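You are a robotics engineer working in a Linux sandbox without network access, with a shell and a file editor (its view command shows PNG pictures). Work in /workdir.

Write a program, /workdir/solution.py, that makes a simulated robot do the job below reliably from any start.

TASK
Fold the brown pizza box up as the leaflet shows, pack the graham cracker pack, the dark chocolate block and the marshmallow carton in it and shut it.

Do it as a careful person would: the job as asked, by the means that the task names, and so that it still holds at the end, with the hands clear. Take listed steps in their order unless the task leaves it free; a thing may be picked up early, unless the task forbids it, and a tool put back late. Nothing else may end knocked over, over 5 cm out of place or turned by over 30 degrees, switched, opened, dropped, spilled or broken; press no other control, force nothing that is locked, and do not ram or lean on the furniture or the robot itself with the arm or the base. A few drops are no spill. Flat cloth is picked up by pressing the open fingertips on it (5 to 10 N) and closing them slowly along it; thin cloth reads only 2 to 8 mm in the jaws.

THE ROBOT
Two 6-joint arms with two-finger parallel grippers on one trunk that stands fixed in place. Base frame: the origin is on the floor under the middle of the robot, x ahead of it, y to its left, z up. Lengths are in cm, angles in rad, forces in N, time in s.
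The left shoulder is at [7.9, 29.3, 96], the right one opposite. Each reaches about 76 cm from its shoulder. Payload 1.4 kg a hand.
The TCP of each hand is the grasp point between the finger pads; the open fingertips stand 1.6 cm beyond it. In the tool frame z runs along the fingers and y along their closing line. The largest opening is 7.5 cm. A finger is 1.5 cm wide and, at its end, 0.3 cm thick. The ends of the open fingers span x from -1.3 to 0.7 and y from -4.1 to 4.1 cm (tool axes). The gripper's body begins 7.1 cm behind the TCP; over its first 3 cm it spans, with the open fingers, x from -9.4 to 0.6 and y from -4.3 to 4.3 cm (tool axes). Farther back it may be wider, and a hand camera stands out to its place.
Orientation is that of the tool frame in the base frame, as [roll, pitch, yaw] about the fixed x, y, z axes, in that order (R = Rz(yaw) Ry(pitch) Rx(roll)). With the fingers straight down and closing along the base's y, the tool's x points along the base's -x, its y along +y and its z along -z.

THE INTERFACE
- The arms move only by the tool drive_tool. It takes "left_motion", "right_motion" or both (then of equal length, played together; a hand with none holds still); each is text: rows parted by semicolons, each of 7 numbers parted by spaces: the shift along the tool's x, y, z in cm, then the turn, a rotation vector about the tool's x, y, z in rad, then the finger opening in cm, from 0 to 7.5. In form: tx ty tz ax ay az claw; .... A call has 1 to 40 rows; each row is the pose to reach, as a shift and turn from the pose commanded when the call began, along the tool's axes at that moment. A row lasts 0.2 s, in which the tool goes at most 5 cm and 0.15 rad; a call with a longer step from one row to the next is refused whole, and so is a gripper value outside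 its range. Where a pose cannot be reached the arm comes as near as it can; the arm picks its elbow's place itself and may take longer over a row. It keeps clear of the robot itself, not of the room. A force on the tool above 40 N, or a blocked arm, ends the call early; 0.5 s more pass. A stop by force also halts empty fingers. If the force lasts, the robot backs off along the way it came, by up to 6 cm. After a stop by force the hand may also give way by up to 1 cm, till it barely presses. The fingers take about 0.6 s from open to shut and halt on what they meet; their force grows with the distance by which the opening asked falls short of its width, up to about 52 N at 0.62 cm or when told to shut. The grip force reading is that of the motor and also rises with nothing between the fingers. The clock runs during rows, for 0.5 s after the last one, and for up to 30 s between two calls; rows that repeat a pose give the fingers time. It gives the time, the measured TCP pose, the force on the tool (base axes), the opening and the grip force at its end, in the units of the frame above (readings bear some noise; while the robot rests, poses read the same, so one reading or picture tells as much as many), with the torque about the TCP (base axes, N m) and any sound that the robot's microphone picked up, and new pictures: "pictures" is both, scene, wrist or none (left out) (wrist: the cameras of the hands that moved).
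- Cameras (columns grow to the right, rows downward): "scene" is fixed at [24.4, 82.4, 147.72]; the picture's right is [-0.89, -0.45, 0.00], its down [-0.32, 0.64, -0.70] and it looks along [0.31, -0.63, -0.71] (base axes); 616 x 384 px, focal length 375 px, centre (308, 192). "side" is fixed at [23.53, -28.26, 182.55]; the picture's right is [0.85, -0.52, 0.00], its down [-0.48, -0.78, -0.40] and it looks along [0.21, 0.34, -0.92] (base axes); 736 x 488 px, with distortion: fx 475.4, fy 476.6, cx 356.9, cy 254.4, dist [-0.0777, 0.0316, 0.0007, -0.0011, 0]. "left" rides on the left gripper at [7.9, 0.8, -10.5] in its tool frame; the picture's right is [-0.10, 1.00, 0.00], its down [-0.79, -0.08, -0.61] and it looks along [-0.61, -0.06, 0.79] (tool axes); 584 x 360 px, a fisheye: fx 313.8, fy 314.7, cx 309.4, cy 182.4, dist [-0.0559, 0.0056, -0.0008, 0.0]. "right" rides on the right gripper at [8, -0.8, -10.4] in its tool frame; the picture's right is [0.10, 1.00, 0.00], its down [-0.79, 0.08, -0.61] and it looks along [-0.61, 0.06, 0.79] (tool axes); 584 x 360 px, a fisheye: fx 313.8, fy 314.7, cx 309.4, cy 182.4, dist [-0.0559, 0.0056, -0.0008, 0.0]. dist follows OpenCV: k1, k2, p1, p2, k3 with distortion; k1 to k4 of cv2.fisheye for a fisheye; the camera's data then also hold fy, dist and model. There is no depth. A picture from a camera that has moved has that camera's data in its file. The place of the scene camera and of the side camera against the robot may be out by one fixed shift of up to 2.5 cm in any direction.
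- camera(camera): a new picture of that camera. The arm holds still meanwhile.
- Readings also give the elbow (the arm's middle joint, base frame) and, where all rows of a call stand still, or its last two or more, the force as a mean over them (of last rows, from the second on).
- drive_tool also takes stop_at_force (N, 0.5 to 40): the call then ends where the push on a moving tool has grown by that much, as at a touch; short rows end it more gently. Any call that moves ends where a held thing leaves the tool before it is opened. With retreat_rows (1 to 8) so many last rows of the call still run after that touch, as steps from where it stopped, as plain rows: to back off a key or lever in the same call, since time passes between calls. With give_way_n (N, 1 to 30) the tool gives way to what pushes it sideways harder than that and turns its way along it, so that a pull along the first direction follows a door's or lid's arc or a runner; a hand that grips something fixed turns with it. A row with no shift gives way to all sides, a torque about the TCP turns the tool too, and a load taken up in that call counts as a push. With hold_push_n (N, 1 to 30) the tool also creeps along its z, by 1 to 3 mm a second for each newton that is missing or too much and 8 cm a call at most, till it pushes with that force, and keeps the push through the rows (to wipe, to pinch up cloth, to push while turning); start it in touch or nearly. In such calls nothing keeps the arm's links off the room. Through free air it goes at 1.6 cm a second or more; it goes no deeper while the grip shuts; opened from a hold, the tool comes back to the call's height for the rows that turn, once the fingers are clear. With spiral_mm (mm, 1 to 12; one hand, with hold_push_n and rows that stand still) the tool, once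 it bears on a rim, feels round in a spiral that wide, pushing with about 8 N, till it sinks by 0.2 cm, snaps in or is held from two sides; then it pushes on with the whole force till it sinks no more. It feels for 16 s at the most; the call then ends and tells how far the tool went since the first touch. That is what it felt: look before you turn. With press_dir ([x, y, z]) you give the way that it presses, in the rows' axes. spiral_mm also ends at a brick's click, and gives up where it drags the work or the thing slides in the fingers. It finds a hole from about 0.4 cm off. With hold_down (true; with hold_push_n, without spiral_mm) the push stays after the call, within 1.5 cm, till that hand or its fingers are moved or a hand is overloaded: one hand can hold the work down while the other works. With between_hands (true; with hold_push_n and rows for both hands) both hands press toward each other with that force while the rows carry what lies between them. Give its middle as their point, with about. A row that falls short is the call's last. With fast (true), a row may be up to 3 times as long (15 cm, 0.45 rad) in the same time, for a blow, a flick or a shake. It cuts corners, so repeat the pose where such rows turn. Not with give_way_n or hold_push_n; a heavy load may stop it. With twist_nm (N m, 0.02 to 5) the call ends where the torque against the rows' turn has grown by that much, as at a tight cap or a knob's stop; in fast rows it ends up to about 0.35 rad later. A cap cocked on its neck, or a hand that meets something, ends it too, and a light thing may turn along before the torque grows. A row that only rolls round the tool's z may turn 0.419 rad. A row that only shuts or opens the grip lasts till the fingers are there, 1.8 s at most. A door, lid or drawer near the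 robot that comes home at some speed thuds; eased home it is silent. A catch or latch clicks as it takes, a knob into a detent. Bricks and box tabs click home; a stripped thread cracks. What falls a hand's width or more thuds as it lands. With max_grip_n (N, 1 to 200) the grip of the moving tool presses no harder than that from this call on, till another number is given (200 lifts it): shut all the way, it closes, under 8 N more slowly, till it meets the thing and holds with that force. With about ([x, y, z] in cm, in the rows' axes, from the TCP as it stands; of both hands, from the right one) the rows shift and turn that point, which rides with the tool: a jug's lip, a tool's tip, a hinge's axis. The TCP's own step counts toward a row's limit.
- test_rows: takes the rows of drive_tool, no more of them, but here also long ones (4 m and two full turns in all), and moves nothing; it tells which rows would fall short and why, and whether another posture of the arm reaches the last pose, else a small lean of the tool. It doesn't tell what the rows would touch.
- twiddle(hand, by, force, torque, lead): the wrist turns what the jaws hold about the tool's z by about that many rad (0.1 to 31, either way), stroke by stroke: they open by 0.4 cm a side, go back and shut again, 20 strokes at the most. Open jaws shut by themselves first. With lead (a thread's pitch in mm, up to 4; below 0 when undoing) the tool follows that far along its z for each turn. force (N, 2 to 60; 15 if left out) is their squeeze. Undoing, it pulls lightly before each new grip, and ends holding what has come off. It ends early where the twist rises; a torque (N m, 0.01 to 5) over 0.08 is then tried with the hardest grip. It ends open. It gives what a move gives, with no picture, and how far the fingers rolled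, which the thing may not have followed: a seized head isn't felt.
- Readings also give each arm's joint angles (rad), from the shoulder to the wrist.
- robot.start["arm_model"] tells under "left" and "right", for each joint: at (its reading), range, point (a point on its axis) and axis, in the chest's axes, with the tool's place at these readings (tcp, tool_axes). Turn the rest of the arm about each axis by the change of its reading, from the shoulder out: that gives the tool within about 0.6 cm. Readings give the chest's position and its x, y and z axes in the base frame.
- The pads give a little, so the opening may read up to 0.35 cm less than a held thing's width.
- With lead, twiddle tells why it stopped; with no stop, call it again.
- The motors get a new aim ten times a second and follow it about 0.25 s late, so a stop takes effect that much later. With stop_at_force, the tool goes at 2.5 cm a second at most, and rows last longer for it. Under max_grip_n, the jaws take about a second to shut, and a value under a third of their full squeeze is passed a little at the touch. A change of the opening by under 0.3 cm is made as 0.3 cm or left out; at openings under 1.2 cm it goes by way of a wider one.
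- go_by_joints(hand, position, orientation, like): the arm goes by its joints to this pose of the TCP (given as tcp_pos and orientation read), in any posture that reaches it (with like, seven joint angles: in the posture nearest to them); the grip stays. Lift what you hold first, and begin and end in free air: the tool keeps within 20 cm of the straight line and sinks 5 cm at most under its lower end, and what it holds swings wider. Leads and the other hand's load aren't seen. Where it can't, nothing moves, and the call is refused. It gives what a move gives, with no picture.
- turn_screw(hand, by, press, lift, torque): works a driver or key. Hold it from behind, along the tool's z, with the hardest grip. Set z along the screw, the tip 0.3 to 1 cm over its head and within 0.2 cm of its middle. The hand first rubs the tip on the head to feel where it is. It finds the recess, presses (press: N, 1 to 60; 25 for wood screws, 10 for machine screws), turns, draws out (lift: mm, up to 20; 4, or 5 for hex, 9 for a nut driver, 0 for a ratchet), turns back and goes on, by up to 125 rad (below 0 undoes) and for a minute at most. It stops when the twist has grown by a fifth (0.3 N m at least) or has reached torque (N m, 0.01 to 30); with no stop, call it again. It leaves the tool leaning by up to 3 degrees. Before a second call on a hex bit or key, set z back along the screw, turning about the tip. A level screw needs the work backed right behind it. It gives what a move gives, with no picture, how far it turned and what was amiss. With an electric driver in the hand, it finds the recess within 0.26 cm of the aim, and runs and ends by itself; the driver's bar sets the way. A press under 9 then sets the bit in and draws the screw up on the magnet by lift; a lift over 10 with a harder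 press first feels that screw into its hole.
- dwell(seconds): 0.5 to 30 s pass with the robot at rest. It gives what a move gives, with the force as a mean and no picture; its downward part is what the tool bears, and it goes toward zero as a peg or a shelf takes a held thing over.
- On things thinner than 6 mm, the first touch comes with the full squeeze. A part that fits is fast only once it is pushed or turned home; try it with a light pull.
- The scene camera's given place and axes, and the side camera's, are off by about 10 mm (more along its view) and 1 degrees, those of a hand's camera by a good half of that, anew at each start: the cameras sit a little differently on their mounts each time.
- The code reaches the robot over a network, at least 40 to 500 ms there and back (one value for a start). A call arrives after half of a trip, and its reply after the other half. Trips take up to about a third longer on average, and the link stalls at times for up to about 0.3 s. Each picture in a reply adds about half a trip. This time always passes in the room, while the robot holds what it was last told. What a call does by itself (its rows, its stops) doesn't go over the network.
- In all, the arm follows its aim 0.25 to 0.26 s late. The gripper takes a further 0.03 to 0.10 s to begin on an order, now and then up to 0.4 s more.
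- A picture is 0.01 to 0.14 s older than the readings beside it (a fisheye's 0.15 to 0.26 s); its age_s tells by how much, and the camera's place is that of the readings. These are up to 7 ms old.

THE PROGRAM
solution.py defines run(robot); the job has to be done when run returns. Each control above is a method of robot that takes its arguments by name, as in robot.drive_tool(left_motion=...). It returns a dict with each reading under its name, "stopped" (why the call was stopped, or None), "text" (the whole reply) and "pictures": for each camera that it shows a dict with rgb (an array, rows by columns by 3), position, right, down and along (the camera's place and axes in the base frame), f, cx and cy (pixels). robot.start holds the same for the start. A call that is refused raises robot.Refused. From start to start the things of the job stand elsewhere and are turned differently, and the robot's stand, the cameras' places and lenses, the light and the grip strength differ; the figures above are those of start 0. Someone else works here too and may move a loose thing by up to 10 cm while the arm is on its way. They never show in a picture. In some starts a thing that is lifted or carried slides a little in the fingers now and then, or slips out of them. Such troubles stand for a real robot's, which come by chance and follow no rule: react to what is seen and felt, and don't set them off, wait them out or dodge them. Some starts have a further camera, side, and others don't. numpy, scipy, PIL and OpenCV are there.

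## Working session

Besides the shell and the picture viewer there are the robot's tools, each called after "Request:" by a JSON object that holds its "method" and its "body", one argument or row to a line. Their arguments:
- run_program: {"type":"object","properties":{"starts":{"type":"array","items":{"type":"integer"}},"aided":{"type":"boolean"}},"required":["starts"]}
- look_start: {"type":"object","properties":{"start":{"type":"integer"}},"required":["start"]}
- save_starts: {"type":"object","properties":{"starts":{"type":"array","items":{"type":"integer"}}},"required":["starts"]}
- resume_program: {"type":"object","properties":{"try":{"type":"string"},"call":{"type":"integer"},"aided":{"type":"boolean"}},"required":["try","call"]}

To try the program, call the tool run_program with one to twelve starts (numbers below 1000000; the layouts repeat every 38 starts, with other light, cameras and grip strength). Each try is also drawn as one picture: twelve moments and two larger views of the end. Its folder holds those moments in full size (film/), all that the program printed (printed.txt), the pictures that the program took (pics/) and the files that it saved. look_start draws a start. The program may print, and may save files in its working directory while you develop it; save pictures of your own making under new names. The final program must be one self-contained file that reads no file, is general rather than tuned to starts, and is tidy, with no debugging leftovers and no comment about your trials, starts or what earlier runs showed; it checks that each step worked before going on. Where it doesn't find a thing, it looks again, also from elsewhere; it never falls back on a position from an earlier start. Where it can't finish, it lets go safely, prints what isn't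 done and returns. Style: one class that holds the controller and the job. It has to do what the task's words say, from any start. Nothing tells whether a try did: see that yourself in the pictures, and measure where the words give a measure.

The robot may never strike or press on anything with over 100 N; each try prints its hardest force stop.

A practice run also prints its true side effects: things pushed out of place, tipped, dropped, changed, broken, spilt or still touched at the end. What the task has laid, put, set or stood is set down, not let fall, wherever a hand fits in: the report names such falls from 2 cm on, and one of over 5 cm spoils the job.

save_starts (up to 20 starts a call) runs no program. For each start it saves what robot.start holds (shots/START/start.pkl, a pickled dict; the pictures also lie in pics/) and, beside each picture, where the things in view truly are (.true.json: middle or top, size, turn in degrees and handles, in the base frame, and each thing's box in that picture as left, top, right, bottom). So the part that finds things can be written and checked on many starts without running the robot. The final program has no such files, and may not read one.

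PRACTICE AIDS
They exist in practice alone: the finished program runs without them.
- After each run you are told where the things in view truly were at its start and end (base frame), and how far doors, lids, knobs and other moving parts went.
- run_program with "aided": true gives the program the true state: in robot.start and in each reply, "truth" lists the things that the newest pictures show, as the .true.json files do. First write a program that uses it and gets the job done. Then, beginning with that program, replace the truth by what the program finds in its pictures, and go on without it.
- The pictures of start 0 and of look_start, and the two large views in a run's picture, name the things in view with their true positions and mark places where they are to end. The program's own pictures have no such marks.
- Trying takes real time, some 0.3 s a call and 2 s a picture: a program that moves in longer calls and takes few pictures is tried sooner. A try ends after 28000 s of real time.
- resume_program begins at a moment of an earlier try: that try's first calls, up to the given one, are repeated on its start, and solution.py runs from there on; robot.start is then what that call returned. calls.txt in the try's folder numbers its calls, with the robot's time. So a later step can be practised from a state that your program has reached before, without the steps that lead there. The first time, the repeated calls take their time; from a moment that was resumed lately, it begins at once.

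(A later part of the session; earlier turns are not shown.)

```bash
cd /workdir; cat src/c_rig.py
```

```text
class BoxJob:
    def __init__(self, robot):
        self.robot = robot
        self.readings = dict(robot.start)
        self.calibration = {hand: np.zeros(18) for hand in HANDS}
        self.box = np.zeros(3)
        self.table = 74.
        self.folds = dict.fromkeys(PANELS, 0.)
        self.things = {}
        self.aim = {}
        self.gap = {hand: min(7.5, self.readings[hand + '_finger_gap']) for hand in HANDS}

    # ------------------------------------------------------------ frames and readings

    def call(self, control, **arguments):
        try:
            reply = getattr(self.robot, control)(**arguments)
        except self.robot.Refused as refusal:
            raise Trouble(f'{control} was refused: {refusal}')
        self.readings.update(reply)
        return reply

    def joints(self, hand):
        return np.delete(self.readings[hand + '_joint angles'], 2)

    def bent(self, hand):
        """The joints' readings, with what the gears give under the load behind the motors."""
        q = self.joints(hand)
        return q - FLEX * (inverse(hand, *self.aim[hand]) - q) if hand in self.aim else q

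    def read_pose(self, hand):
        R = Rotation.from_euler('xyz', self.readings[hand + '_orientation']).as_matrix()
        return np.array(self.readings[hand + '_tcp_pos']), R

    def box_frame(self):
        return np.r_[self.box[:2], self.table], turn(2, self.box[2])

    def mounting(self, hand):
        """R and t from the frame in which an arm is read to the room."""
        errors = self.calibration[hand]
        R = rotation(errors[9:12])
        return R, CHEST - R @ CHEST + errors[6:9]

    def tip(self, hand, at=TIP):
        """Where a point of the hand truly is, and the hand's axes, in the box's frame."""
        p, R = chain(hand, self.bent(hand) + self.calibration[hand][:6])[:2]
        (Rm, tm), (origin, Rb) = self.mounting(hand), self.box_frame()
        return (Rm @ (p + R @ at) + tm - origin) @ Rb, Rb.T @ Rm @ R

    def joints_for(self, hand, tips, R, at=TIP):
        """The readings with which a point of the hand is at these places of the box's frame."""
        (Rm, tm), (origin, Rb) = self.mounting(hand), self.box_frame()
        p = ((tips - apply(R, at)) @ Rb.T + origin - tm) @ Rm
        return inverse(hand, p, Rm.T @ Rb @ R) - self.calibration[hand][:6]

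    def yielding(self, hand, q, force, at=TIP):
        """How far the soft joints give way while a point of the hand pushes with a force."""
        p, R, origins, axes = chain(hand, q)
        levers = np.cross(axes, (p + apply(R, at))[..., None, :] - origins) / 100
        return apply(levers, apply(self.box_frame()[1], force)) * (1 + FLEX) / STIFF

    @staticmethod
    def bearable(hand, q, lead):
        """The share of a lead of the command over the joints that does not count as a blocked arm."""
        return np.minimum(1, MOST_LAG / (length(chain(hand, q + lead)[0] - chain(hand, q)[0]) + 1e-6))

    def leading(self, hand, q, lead):
        return q + lead * self.bearable(hand, q, lead)[..., None]

    # ------------------------------------------------------------ planning

    def balls(self, hand, q, gap):
        Rm, tm = self.mounting(hand)
        return (arm_balls(hand, q + self.calibration[hand][:6], gap) @ Rm.T + tm).astype(np.float32)

    def panel_blocks(self, folds):
        origin, Rb = self.box_frame()
        blocks = {}
        for name, (R, t) in panel_frames(folds).items():
            low, high = PANELS[name][3].min(0), PANELS[name][3].max(0)
            middle = R @ np.r_[(low + high) / 2, 0] + t
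            if middle[2] > .6:
                blocks[name] = origin + Rb @ middle, Rb @ R, np.r_[high - low, CARD] / 2
        return blocks

    def room(self, balls, folds=None, touching=()):
        """Free space around an arm, less what it should keep; the fingers may touch the table and what is named."""
        above = balls[..., 2] - RADII - self.table - .5
        least = np.minimum(above[..., ~IS_FINGER].min(-1), 2 * above[..., IS_ROOT].min(-1))
        for block in TRUNK:
            least = np.minimum(least, (distance_to_block(balls, block) - RADII)[..., :-len(LINKS)].min(-1) - 1)
            least = np.minimum(least, (distance_to_block(balls[..., -9:, :], block) - RADII[-9:]).min(-1))
        for name, block in {**self.things, **self.panel_blocks(folds or self.folds)}.items():
            free = distance_to_block(balls, block) - RADII - np.where(IS_FINGER, -.5, .5)
            least = np.minimum(least, (free[..., ~IS_FINGER] if name in touching else free).min(-1))
        return least

    @staticmethod
    def apart(a, b):
        """Free space between the balls of two arms, less what they should keep."""
        squares = (a * a).sum(-1)[..., :, None] + (b * b).sum(-1)[..., None, :] - 2 * a @ np.swapaxes(b, -1, -2)
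        keep = RADII + np.where(IS_FINGER, .4, 1)
        return (np.sqrt(np.maximum(squares, 0)) - keep[:, None] - keep).min((-1, -2))

    def postures(self, hand, tips, R, gap, cost=0., states=(None,), touching=(), force=(0, 0, 0), at=TIP, best=60):
        """Ranks ways to hold the hand (first axis) on a path (second axis); gives their numbers, costs and balls."""
        q = self.joints_for(hand, np.asarray(tips, float), R if R.ndim == 4 else R[:, None], at)
        lead = self.yielding(hand, q, force, at)
        share = self.bearable(hand, q, lead)
        margin = np.minimum(slack(q), slack(q + lead * share[..., None])).min(1)
        cost = cost + 25 * (1 - share.min(1)) ** 2 + 4 * np.maximum(0, 1 - margin / .2) ** 2 + np.where(margin < .03, 1e3, 0)
        kept = np.argsort(cost)[:500]
        kept = kept[cost[kept] < 1e3]
        balls = self.balls(hand, q[kept], gap)
        free = np.min([self.room(balls, folds, touching).min(1) for folds in states], 0)
        cost = cost[kept] + self.tightness(free, 2)
        order = np.argsort(cost)
        order = np.r_[order[:best // 2], order[best // 2::6]][:best]
        return kept[order], cost[order], balls[order]

    @staticmethod
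    def tightness(free, ample):
        return 4 * np.maximum(0, 1 - free / ample) ** 2 + np.where(free < 0, 20, 0)

    def best_pair(self, first, second):
        """The cheapest two postures in which each arm goes its path clear of the other, that stands at its path's end."""
        if not len(first[0]) or not len(second[0]):
            return np.inf, None, None
        costs = np.array([cost + second[1] + self.tightness(np.minimum(self.apart(balls[None], second[2][:, -1:]).min(1),
                                                                       self.apart(balls[None, -1:], second[2]).min(1)), 3)
                          for cost, balls in zip(*first[1:])])
        i, j = np.unravel_index(costs.argmin(), costs.shape)
        return costs[i, j], first[0][i], second[0][j]

    def route(self, hand, goal, gap):
        """Joint angles that lead through free air to the goal, or None."""
        start, other = self.joints(hand), OTHER[hand]
        still = self.balls(other, self.joints(other), self.gap[other])

        def free(q):
            balls = self.balls(hand, q, gap)
            return np.minimum(np.minimum(self.room(balls), self.apart(balls, still)), balls[..., 0, 2] - self.table - 1)

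        def line(a, b):
            return np.linspace(a, b, 2 + int(np.abs(b - a).max() / .06))[1:]

        def passes(path):
            near = np.minimum(ends[0] + 4 * length(path - start), ends[1] + 4 * length(path - goal))
            return (free(path) > np.minimum(2, near) - .3).all()

        ends = free(np.array([start, goal]))
        if ends[1] < -.5:
            return None
        if passes(line(start, goal)):
            return line(start, goal)
        chance = np.random.default_rng(0)
        for spread in (.15, .3, .6):
            vias = start + chance.random((300, 1)) * (goal - start) + chance.normal(0, spread, (300, 6))
            vias = vias[(slack(vias) > .05) & (free(vias) > 3)]
            for via in vias[np.argsort(length(vias - start) + length(vias - goal))][:60]:
                path = np.r_[line(start, via), line(via, goal)]
                if passes(path):
                    return path
        return None

    # ------------------------------------------------------------ moving

    def take_bearing(self, hand):
        """Makes the pose that the arm is commanded to known, by commanding one."""
        p, R = self.read_pose(hand)
        self.call('go_by_joints', hand=hand, position=[float(v) for v in p + .5 * Z], like=self.readings[hand + '_joint angles'],
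                  orientation=self.readings[hand + '_orientation'])
        self.aim[hand] = p + .5 * Z, R

    def drive(self, hand, q, gaps, speed, **options):
        """Commands the poses of these joint angles, one after the other, at about `speed` cm a row."""
        (p0, R0), gap0, rows = self.aim.get(hand) or self.read_pose(hand), self.gap[hand], []
        for p, R, gap in zip(*chain(hand, q)[:2], np.broadcast_to(gaps, len(q))):
            swing = rotvec(R0.T @ R)
            count = int(max(length(p - p0) / speed, length(swing) / min(.14, speed / 15), min(4, abs(gap - gap0) / speed / 1.5))) + 1
            rows += [(p0 + t * (p - p0), R0 @ rotation(t * swing), gap and gap0 + t * (gap - gap0)) for t in np.arange(1, count + 1) / count]
            p0, R0, gap0 = p, R, gap
        for first in range(0, len(rows), 40):
            part = rows[first:first + 40]
            known = hand in self.aim
            p0, R0 = self.aim.pop(hand, None) or self.read_pose(hand)
            text = '; '.join(' '.join(f'{v:.4f}' for v in (*(p - p0) @ R0, *rotvec(R0.T @ R), gap)) for p, R, gap in part)
            reply = self.call('drive_tool', **{hand + '_motion': text}, **options)
            self.gap[hand] = part[-1][2]
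            if reply['stopped'] or 'out of reach' in reply['text']:
                raise Trouble(f'the {hand} arm stopped: {reply["stopped"] or "out of reach"}')
            if known:
                self.aim[hand] = part[-1][:2]

    def move(self, hand, tips, R, gap, force=(0, 0, 0), at=TIP, speed=3., **options):
        """Takes a point of the hand through places of the box's frame, pushing there with a force."""
        q = self.joints_for(hand, np.atleast_2d(np.array(tips, float)), R, at)
        if slack(q).min() < -.05:
            raise Trouble(f'the {hand} arm cannot reach')
        self.drive(hand, np.clip(self.leading(hand, q, self.yielding(hand, q, force, at)), LOW, HIGH), gap, speed, **options)

    def shove(self, hand, tips, R, gap, at, forces, frames, limits, speed=.8):
        """Pushes through places one at a time, learning from each miss what more force it takes, in turning frames."""
        learnt = np.zeros(3)
        for tip, axes, force, frame, limit in zip(tips, np.broadcast_to(R, (len(tips), 3, 3)), forces, frames, np.array(limits)):
            for _ in range(3):
                learnt = np.clip(learnt, -limit, limit)
                self.move(hand, tip, axes, gap, force + frame @ learnt, at, speed)
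                self.talk and self.rep(hand, '%s %s' % (tip.round(1), (force + frame @ learnt).round(1)), at)
                give = self.yielding(hand, self.joints(hand), np.eye(3), at)
                miss = tip - self.tip(hand, at)[0]
                learnt = learnt + .8 * np.linalg.solve(100 / (1 + FLEX) * (give * STIFF) @ give.T, miss) @ frame
                if miss @ frame[:, 2] < 1.2:
                    break
        return force + frame @ np.clip(learnt, -limit, limit)

    def travel(self, hand, goal, gap):
        """Goes through free air to these joint angles; the other arm makes way if it has to."""
        if hand not in self.aim:
            self.take_bearing(hand)
        path = self.route(hand, goal, max(gap, self.gap[hand]))
        if path is None and length(self.joints(OTHER[hand]) - PARKED) > .2 and length(goal - PARKED) > .01:
            self.park(OTHER[hand])
            path = self.route(hand, goal, max(gap, self.gap[hand]))
        if path is None:
            raise Trouble(f'no free way for the {hand} arm')
        self.drive(hand, path[(len(path) - 1) % 2::2], gap, 4.8)

    def park(self, hand):
        if length(self.joints(hand) - PARKED) > .2:
            self.travel(hand, PARKED, self.gap[hand])
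```

```bash
cd /workdir; cat src/e_fold.py
```

```text
    # ------------------------------------------------------------ folding

    def hover(self, hand, tip, R, gap, at=TIP):
        self.travel(hand, self.joints_for(hand, np.array(tip, float), R, at), gap)

    def holds(self, hand, spots, states):
        """Ways to press a flat panel down at one of these spots."""
        spot, lean, toward, camera = grid(range(len(spots)), (12, 25, 35, 45, 52), range(0, 360, 20), range(0, 360, 30))
        spots = np.array(spots, float)[spot.astype(int)]
        tips = np.c_[spots[:, :2], np.full(len(spots), CARD)]
        R = leaning(lean, toward, camera)
        path = np.stack([tips + 8 * Z, tips + 4 * Z, tips], 1)
        return tips, R, self.postures(hand, path, R, 0, spots[:, 2] + (lean / 45) ** 2, states, force=np.outer([0, 0, -27], Z))

    def hold_down(self, hand, tip, R, force=20):
        tip = tip + lowest(R) * Z
        self.park(OTHER[hand])
        self.hover(hand, tip + 8 * Z, R, 0)
        self.move(hand, [tip + Z, tip - .4 * Z], R, 0, speed=2)
        tip[:2] = self.tip(hand)[0][:2]
        self.move(hand, [tip] * 2, R, 0, np.outer([.2, 1], -force * Z), speed=1.5)

    def withdraw(self, hand, height=9):
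        """Lifts a hand off the work, slantwise if the other arm is in the way."""
        (tip, R), other = self.tip(hand), OTHER[hand]
        ways = np.c_[(*grid((0, -3, 3, -6, 6), (0, -3, 3, -6, 6)), np.full(25, max(height - tip[2], 2)))]
        q = self.joints_for(hand, tip + Z + np.multiply.outer([.3, .6, 1], ways - Z), R)
        balls = self.balls(hand, q, self.gap[hand])
        free = np.minimum(self.apart(balls, self.balls(other, self.joints(other), self.gap[other])), self.room(balls) + 1)
        way = ways[(np.minimum(np.minimum(free, 20 * slack(q)), 2).min(0) - .05 * length(ways)).argmax()]
        self.move(hand, [tip + .8 * Z, tip + way], R, self.gap[hand])

    def plan_start(self, name, places):
        """Chooses the hand and posture for squeezing a flat flap off the table; gives the cost and the choice."""
        _, out, crease, outline = PANELS[name]
        span, most = SQUEEZES[name]
        place, skew, pitch, finger = grid(places, range(-20, 21, 10), range(-15, 36, 5), (1, -1))
        R = np.stack([straddling(out, skew, roll, pitch, finger) for roll in (2.5, 2.5, 2 - most)], 1)
        pivot = ((outline @ out[:2]).max() - span) * out + place[:, None] * np.cross(Z, out) + CARD * Z
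        path = np.stack([pivot + 7 * Z, pivot, pivot], 1)
        cost = poor_catch(R[:, 0], out) + (pitch / 20) ** 2 + (skew / 12) ** 2 + ((place - places[0]) / 8) ** 2
        options = []
        for hand in HANDS:
            numbers, costs, _ = self.postures(hand, path, R, span + .8, cost, force=np.outer([0, -28, -28], Z), at=pad(span, -finger)[:, None], best=2)
            options += [(cost, hand, pivot[i], skew[i], pitch[i], finger[i]) for i, cost in zip(numbers[:1], costs)]
        return min(options, key=lambda option: option[0], default=(np.inf,))

    def start_flap(self, name, places):
        """One finger presses beside the crease, the other squeezes the flap's edge, and the hand rolls it up."""
        cost, hand, pivot, skew, pitch, finger = self.plan_start(name, places)
        print(name, 'start %.1f' % cost, hand, pivot, skew, pitch, finger)
        out = PANELS[name][1]
        span, most = SQUEEZES[name]
        wide = span + .8
        R = straddling(out, skew, 2.4, pitch, finger)
        inner = pad(wide, -finger)
        pivot = pivot + lowest(R, wide, -finger) * Z
        self.park(OTHER[hand])
        self.hover(hand, pivot + 7 * Z, R, wide, inner)
        self.move(hand, [pivot + Z, pivot - .3 * Z], R, wide, at=inner, speed=2)
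        pivot[:2] = self.tip(hand, inner)[0][:2]
        rep = lambda tag, gap: self.rep(hand, tag + ' %.1f' % np.degrees(np.arcsin(-finger * self.tip(hand)[1][2, 1])), pad(gap, -finger))
        rep('land', wide)
        self.press(hand, pivot, [R] * 2, wide, wide, finger, np.outer([-5, -25], Z), [-1, -5])
        self.press(hand, pivot, [R] * 4, 0, span, finger, -27 * Z, -5, max_grip_n=13)
        gap = self.readings[hand + '_finger_gap'] + .2
        rep('shut', gap)
        pivot[:2] = self.tip(hand, pad(gap, -finger))[0][:2]
        rolls = np.array([0, 0, 0, 0, .07, .2, .45, .75, 1, .85, .7]) * most
        axes = rotation(np.outer(np.radians(rolls), np.cross(out, Z))) @ R
        self.press(hand, pivot, axes[:9], 0, gap, finger, (-28 * Z - np.outer(np.minimum(rolls / 4, 5), out))[:9], [-4, -3, -2, -1, 0, 1.5, 2.5, 3, 3, 2, .5][:9])
        rep('top', gap)
        self.press(hand, pivot, axes[9:], 0, gap, finger, (-28 * Z - np.outer(np.minimum(rolls / 4, 5), out))[9:], [2, .5])
        self.press(hand, pivot, axes[[-1] * 3], wide, wide, finger, np.outer([-25, -20, 0], Z), 0, max_grip_n=200)
        self.move(hand, [pivot + Z, pivot + 7 * Z], axes[-1], wide, at=inner)
        self.rep(hand, 'left')

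    def press(self, hand, pivot, R, order, gap, finger, force, lift, **options):
        """Presses with one fingertip, at the pivot, while the other, the outer one, lifts."""
        inner, outer = pad(gap, -finger), pad(gap, finger)
        q = self.joints_for(hand, pivot, np.array(R), inner)
        lifting = self.yielding(hand, q, np.outer(lift, Z), outer)
        lead = self.yielding(hand, q, force, inner)
        self.drive(hand, np.clip(q + lead * self.bearable(hand, q, lead + lifting)[:, None] + lifting, LOW, HIGH), order, .8, **options)

    @staticmethod
    def gripping(name, angles, place, pitch, finger):
        """Fingertip places and axes (second axis) of hands (first axis) that pinch a flap of the flat blank at these angles."""
        _, out, crease, outline = PANELS[name]
        radius = (outline @ out[:2]).max() - crease - 2.2
        swings = rotation(np.outer(np.radians(angles) - np.pi / 2, np.cross(out, Z)))
        hinge = crease * out + np.multiply.outer(place, np.cross(Z, out)) + CARD / 2 * Z
        return hinge[..., None, :] + radius * swings[..., 2], swings @ straddling(out, 0, 0, pitch, finger)[..., None, :, :]

    def bendings(self, hand, name, places, fingers=(1, -1)):
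        """Ways to bend a flap over in the fingers: costs, and place, pitch, finger and the angle reached."""
        place, pitch, finger = grid(places, range(-45, 46, 5), fingers)
        ways = []
        for top, penalty in ((141, 0), (130, 2.5), (115, 5)):
            tips, R = self.gripping(name, [80, 105, top], place, pitch, finger)
            numbers, costs, _ = self.postures(hand, tips, R, CARD, (pitch / 45) ** 2 + ((place - places[0]) / 8) ** 2, touching=PANELS, best=2)
            ways += [(cost + penalty, place[i], pitch[i], finger[i], top) for i, cost in zip(numbers[:1], costs)]
        return min(ways, default=(np.inf,))

    def plan_flap(self, name, place, spots):
        """Chooses the hands and postures for raising a flap that has been started; gives the cost and the choice."""
        _, out, crease, outline = PANELS[name]
        width = (outline @ out[:2]).max() - crease
        hinge = crease * out + place * np.cross(Z, out) + CARD / 2 * Z
        tips = hinge + np.array([(width + 1.2, 8), (width + 1.2, 0), (.8 * width, 2.3), (.6, width - 2.2)]) @ [out, Z]
        forces = np.outer([0, -5, -6, -6], out)
        skew, roll, pitch = grid(range(-20, 21, 10), (-5, 3, 12, 20), range(-20, 46, 5))
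        options = []
        for hand in HANDS:
            places, axes, holding = self.holds(OTHER[hand], spots, [{**self.folds, name: 80}])
            for finger in (1, -1):
                bend = self.bendings(hand, name, [place], [finger])
                if bend[0] > 30:
                    continue
                R = straddling(out, skew, roll, pitch, finger)
                cost = bend[0] + poor_catch(R, out) + (pitch / 30) ** 2 + (skew / 20) ** 2 + ((roll - 14) / 12) ** 2
                path = np.stack([R, R, R, np.broadcast_to(straddling(out, 0, 10, bend[2], finger), R.shape)], 1)
                total, i, j = self.best_pair(self.postures(hand, tips, path, LIFT_GAP, cost, touching=[name], force=forces, at=pad(LIFT_GAP, finger)), holding)
                if i is not None:
                    options.append((total, hand, R[i], bend[1:], places[j], axes[j], (skew[i], roll[i], pitch[i])))
        return min(options, key=lambda option: option[0], default=(np.inf,))

    def raise_flap(self, name, place, spots):
        """Lifts a started flap by its edge while the other hand holds its parent down, pinches it and bends it over."""
        cost, hand, R, bend, spot, axes, info = self.plan_flap(name, place, spots)
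        print(name, 'cost %.1f' % cost, hand, np.array(bend), np.array(info), spot, -axes[:, 2], axes[:, 0])
        _, out, crease, outline = PANELS[name]
        width, finger, first = (outline @ out[:2]).max() - crease, bend[2], self.folds[name]
        hinge = crease * out + place * np.cross(Z, out) + CARD / 2 * Z
        (grip,), (gripping,) = self.gripping(name, [80], *bend[:3])
        at = pad(LIFT_GAP, finger)
        angles = np.r_[first, np.arange(first + 9, 66, 12), 74]
        frames = rotation(np.outer(np.radians(angles), np.cross(out, Z))) @ np.array([out, np.cross(Z, out), Z]).T
        turned = R @ rotation(np.outer(np.interp(angles, [30, 74], [0, 1]), rotvec(R.T @ gripping)))
        bites = np.interp(angles, [first, first + 55], [min(1.7, width * np.sin(np.radians(first)) + .2), 1.7])
        tips = [just_touching(name, {**self.folds, name: angle}, hinge + width * frame[:, 0] + (lowest(A, LIFT_GAP, finger) * (1 - angle / 90) - bite) * Z,
                              A, LIFT_GAP, out, finger) for angle, frame, A, bite in zip(angles, frames, turned, bites)]
        self.hold_down(OTHER[hand], spot, axes, 27)
        self.hover(hand, tips[0] + 1.2 * out + 8 * Z, R, LIFT_GAP, at)
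        self.move(hand, tips[0] + 1.2 * out + Z, R, LIFT_GAP, at=at)
        self.move(hand, [tips[0] + 1.2 * out, tips[0], tips[0]], R, LIFT_GAP, [0 * Z, -1 * out, Z - 4 * out], at, .8)
        self.rep(hand, 'edge', at)
        forces = apply(frames, np.c_[np.interp(angles, [25, 80], [-4.5, -1]), 0 * angles, np.interp(angles, [10, 50], [3, 4.5])])
        force = self.shove(hand, tips[1:], turned[1:], LIFT_GAP, at, forces[1:], frames[1:], [(3 * (angle > 40), 2, 3.5) for angle in angles[1:]])
        gaps = np.array([3.4, 1.8, .4, .4])
        self.move(hand, [tips[-1], grip, grip, grip], gripping, gaps * (gaps > 1), np.outer([1, .8, .4, 0], force), pad(gaps, finger), 1, max_grip_n=45)
        self.rep(hand, 'pinched')
        self.withdraw(OTHER[hand])
        self.park(OTHER[hand])
        self.bend(hand, name, *bend)

    def bend(self, hand, name, place, pitch, finger, top):
        """Bends a pinched flap far over, holds it there for the crease to set, and eases it back."""
        angles = np.r_[np.linspace(88, top, 6), np.linspace(top, 86, 6)[1:]]
        tips, R = self.gripping(name, angles, place, pitch, finger)
        self.move(hand, tips[:6], R[:6], 0, speed=1.2)
        self.call('dwell', seconds=20)
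        self.rep(hand, 'held')
        self.move(hand, tips[6:], R[6:], 0, speed=.8)
        self.leave_wall(hand, tips[-1], R[-1])
        self.rep(hand, 'done')

    @staticmethod
    def swings(name, angles):
        """For a flap at these angles: the way to its free edge, along its crease and out of its inner face, as columns."""
        out = PANELS[name][1]
        return rotation(np.outer(np.radians(angles), np.cross(out, Z))) @ np.array([out, np.cross(Z, out), Z]).T

    def plan_crease(self, name, spots):
        _, out, crease, outline = PANELS[name]
        frames = self.swings(name, [85, 85, 125, 165])
        place, tilt, pitch, finger = grid((0, -3, 3), (8, 16, 24), range(-30, 41, 5), (1, -1))
        R = straddling(out, 0, -tilt, pitch, finger)
        hinges = crease * out + np.outer(place, np.cross(Z, out)) + CARD / 2 * Z
        tips = hinges[:, None] + 4.2 * frames[..., 0] + np.outer([6, 0, 0, 0], Z)
        cost = (pitch / 35) ** 2 + ((tilt - 18) / 12) ** 2 + (place / 5) ** 2
        options = []
        for hand in HANDS:
            places, axes, holding = self.holds(OTHER[hand], spots, [self.folds, {**self.folds, name: 165}])
            total, i, j = self.best_pair(self.postures(hand, tips, R, HOOK_GAP, cost, touching=[name], force=frames[..., 2] * np.c_[[0, 0, 6, 9]], at=pad(HOOK_GAP, finger)[:, None]), holding)
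            if i is not None:
                options.append((total, hand, hinges[i], R[i], finger[i], places[j], axes[j], (tilt[i], pitch[i])))
        return min(options, key=lambda option: option[0], default=(np.inf,))

    def crease(self, name, spots, peak, seconds):
        """Presses a raised flap nearly flat with the outer fingertip, the inner one hooked over its edge, so that it stays upright."""
        cost, hand, hinge, R, finger, spot, axes, info = self.plan_crease(name, spots)
        print(name, 'crease %.1f' % cost, hand, hinge, finger, np.array(info), spot, -axes[:, 2], axes[:, 0])
        first, at = self.folds[name], pad(HOOK_GAP, finger)
        angles = np.r_[first - 8, np.linspace(first + 12, peak, 6)]
        frames = self.swings(name, angles)
        tips = np.array([just_touching(name, {**self.folds, name: angle}, hinge + 4.3 * frame[:, 0], R, HOOK_GAP, -frame[:, 2], finger)
                         for angle, frame in zip(angles, frames)])
        forces = frames[..., 2] * (.5 / 4.2 * np.clip(angles - first, 0, .45 * angles))[:, None]
        self.hold_down(OTHER[hand], spot, axes, 27)
        self.hover(hand, tips[0] + 6 * Z, R, 3.5, at=pad(3.5, finger))
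        self.move(hand, [tips[0]] * 2, R, [3.5, HOOK_GAP], at=pad(np.array([3.5, HOOK_GAP]), finger), speed=2)
        self.shove(hand, tips[1:], R, HOOK_GAP, at, forces[1:], frames[1:], [(2, 2, 3)] * 6)
        self.call('dwell', seconds=seconds)
        self.rep(hand, 'held', at)
        self.move(hand, tips[-2:0:-1], R, HOOK_GAP, forces[-2:0:-1] * np.c_[[.7, .6, .4, .2, 0]], at, .7)
        self.move(hand, [tips[1], tips[1] + 6 * Z], R, 3, at=pad(3, finger))
        self.withdraw(OTHER[hand])
        self.rep(hand, 'done')

    def wall_grips(self, hand, wall, places):
        """Ways to take a raised side by its faces, at one of these places along it."""
        _, out, crease, _ = PANELS[wall]
        place, pitch, finger = grid(range(len(places)), range(-40, 46, 5), (1, -1))
        R = straddling(out, 0, 2, pitch, finger)
        tips = (crease + .1) * out + np.array(places)[place.astype(int), None] * Y + 3 * Z
        return tips, R, self.postures(hand, np.stack([tips + 7 * Z, tips], 1), R, 3.5, (pitch / 45) ** 2 + .3 * place, touching=PANELS, force=-12 * Z)

    def take_wall(self, hand, wall, tip, R, press):
        out = PANELS[wall][1]
        self.park(OTHER[hand])
        self.hover(hand, tip + .4 * out + 7 * Z, R, 4.5)
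        self.move(hand, tip + .4 * out, R, 4.5)
        self.move(hand, [tip] * 4, R, 0, max_grip_n=40)
        self.rep(hand, 'gripped')
        if press:
            self.move(hand, self.tip(hand)[0], R, 0, -press * Z)

    def leave_wall(self, hand, tip, R):
        self.move(hand, [tip, tip, tip], R, [.8, 2, 4.5], speed=.4, max_grip_n=200)
        self.move(hand, tip + 7 * Z, R, 4.5)

    def shift_box(self, wall, goal):
        """Takes a raised wall by its faces and slides the box to another place."""
        _, out, crease, _ = PANELS[wall]
        along = np.cross(Z, out)
        start, (origin, Rb) = self.box.copy(), self.box_frame()
        spin = turn(2, goal[2] - start[2])
        shift = np.r_[goal[:2] - start[:2], 0] @ Rb
        place, tilt, flip = grid((-4, 0, 4), range(-40, 41, 10), (90, -90))
        bearing = np.degrees(np.arctan2(out[1], out[0]))
        R = leaning(tilt, bearing + 90, bearing + flip)
        tips = crease * out + place[:, None] * along + 3 * Z
        path = np.stack([tips + 7 * Z, tips, tips @ spin.T + shift, tips @ spin.T + shift + 7 * Z], 1)
        axes = np.stack([R, R, spin @ R, spin @ R], 1)
        options = []
        for hand in HANDS:
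            numbers, costs, _ = self.postures(hand, path, axes, 3, (tilt / 40) ** 2 + (place / 8) ** 2, [dict.fromkeys(PANELS, 0.)])
            options += [(cost, hand, i) for i, cost in zip(numbers[:1], costs)]
        cost, hand, i = min(options)
        print('shift', cost, hand, tilt[i], flip[i], place[i])
        self.park(OTHER[hand])
        self.hover(hand, path[i, 0] + .6 * out, R[i], 4.5)
        self.move(hand, [tips[i] + .6 * out], R[i], 4.5)
        self.move(hand, [tips[i]] * 4, R[i], 0, max_grip_n=20)
        self.rep(hand, 'gripped')
        share = np.linspace(0, 1, 5)
        spins = turn(2, share * (goal[2] - start[2]))
        self.move(hand, apply(spins, tips[i]) + share[:, None] * shift + .2 * Z, spins @ R[i], 0, speed=1.5)
        self.rep(hand, 'moved')
        self.box = np.array(goal, float)
        self.move(hand, [tips[i], tips[i] + .6 * out, path[i, 0] + .6 * out], R[i], [2, 4.5, 4.5], max_grip_n=200)
        self.rep(hand, 'left')
```

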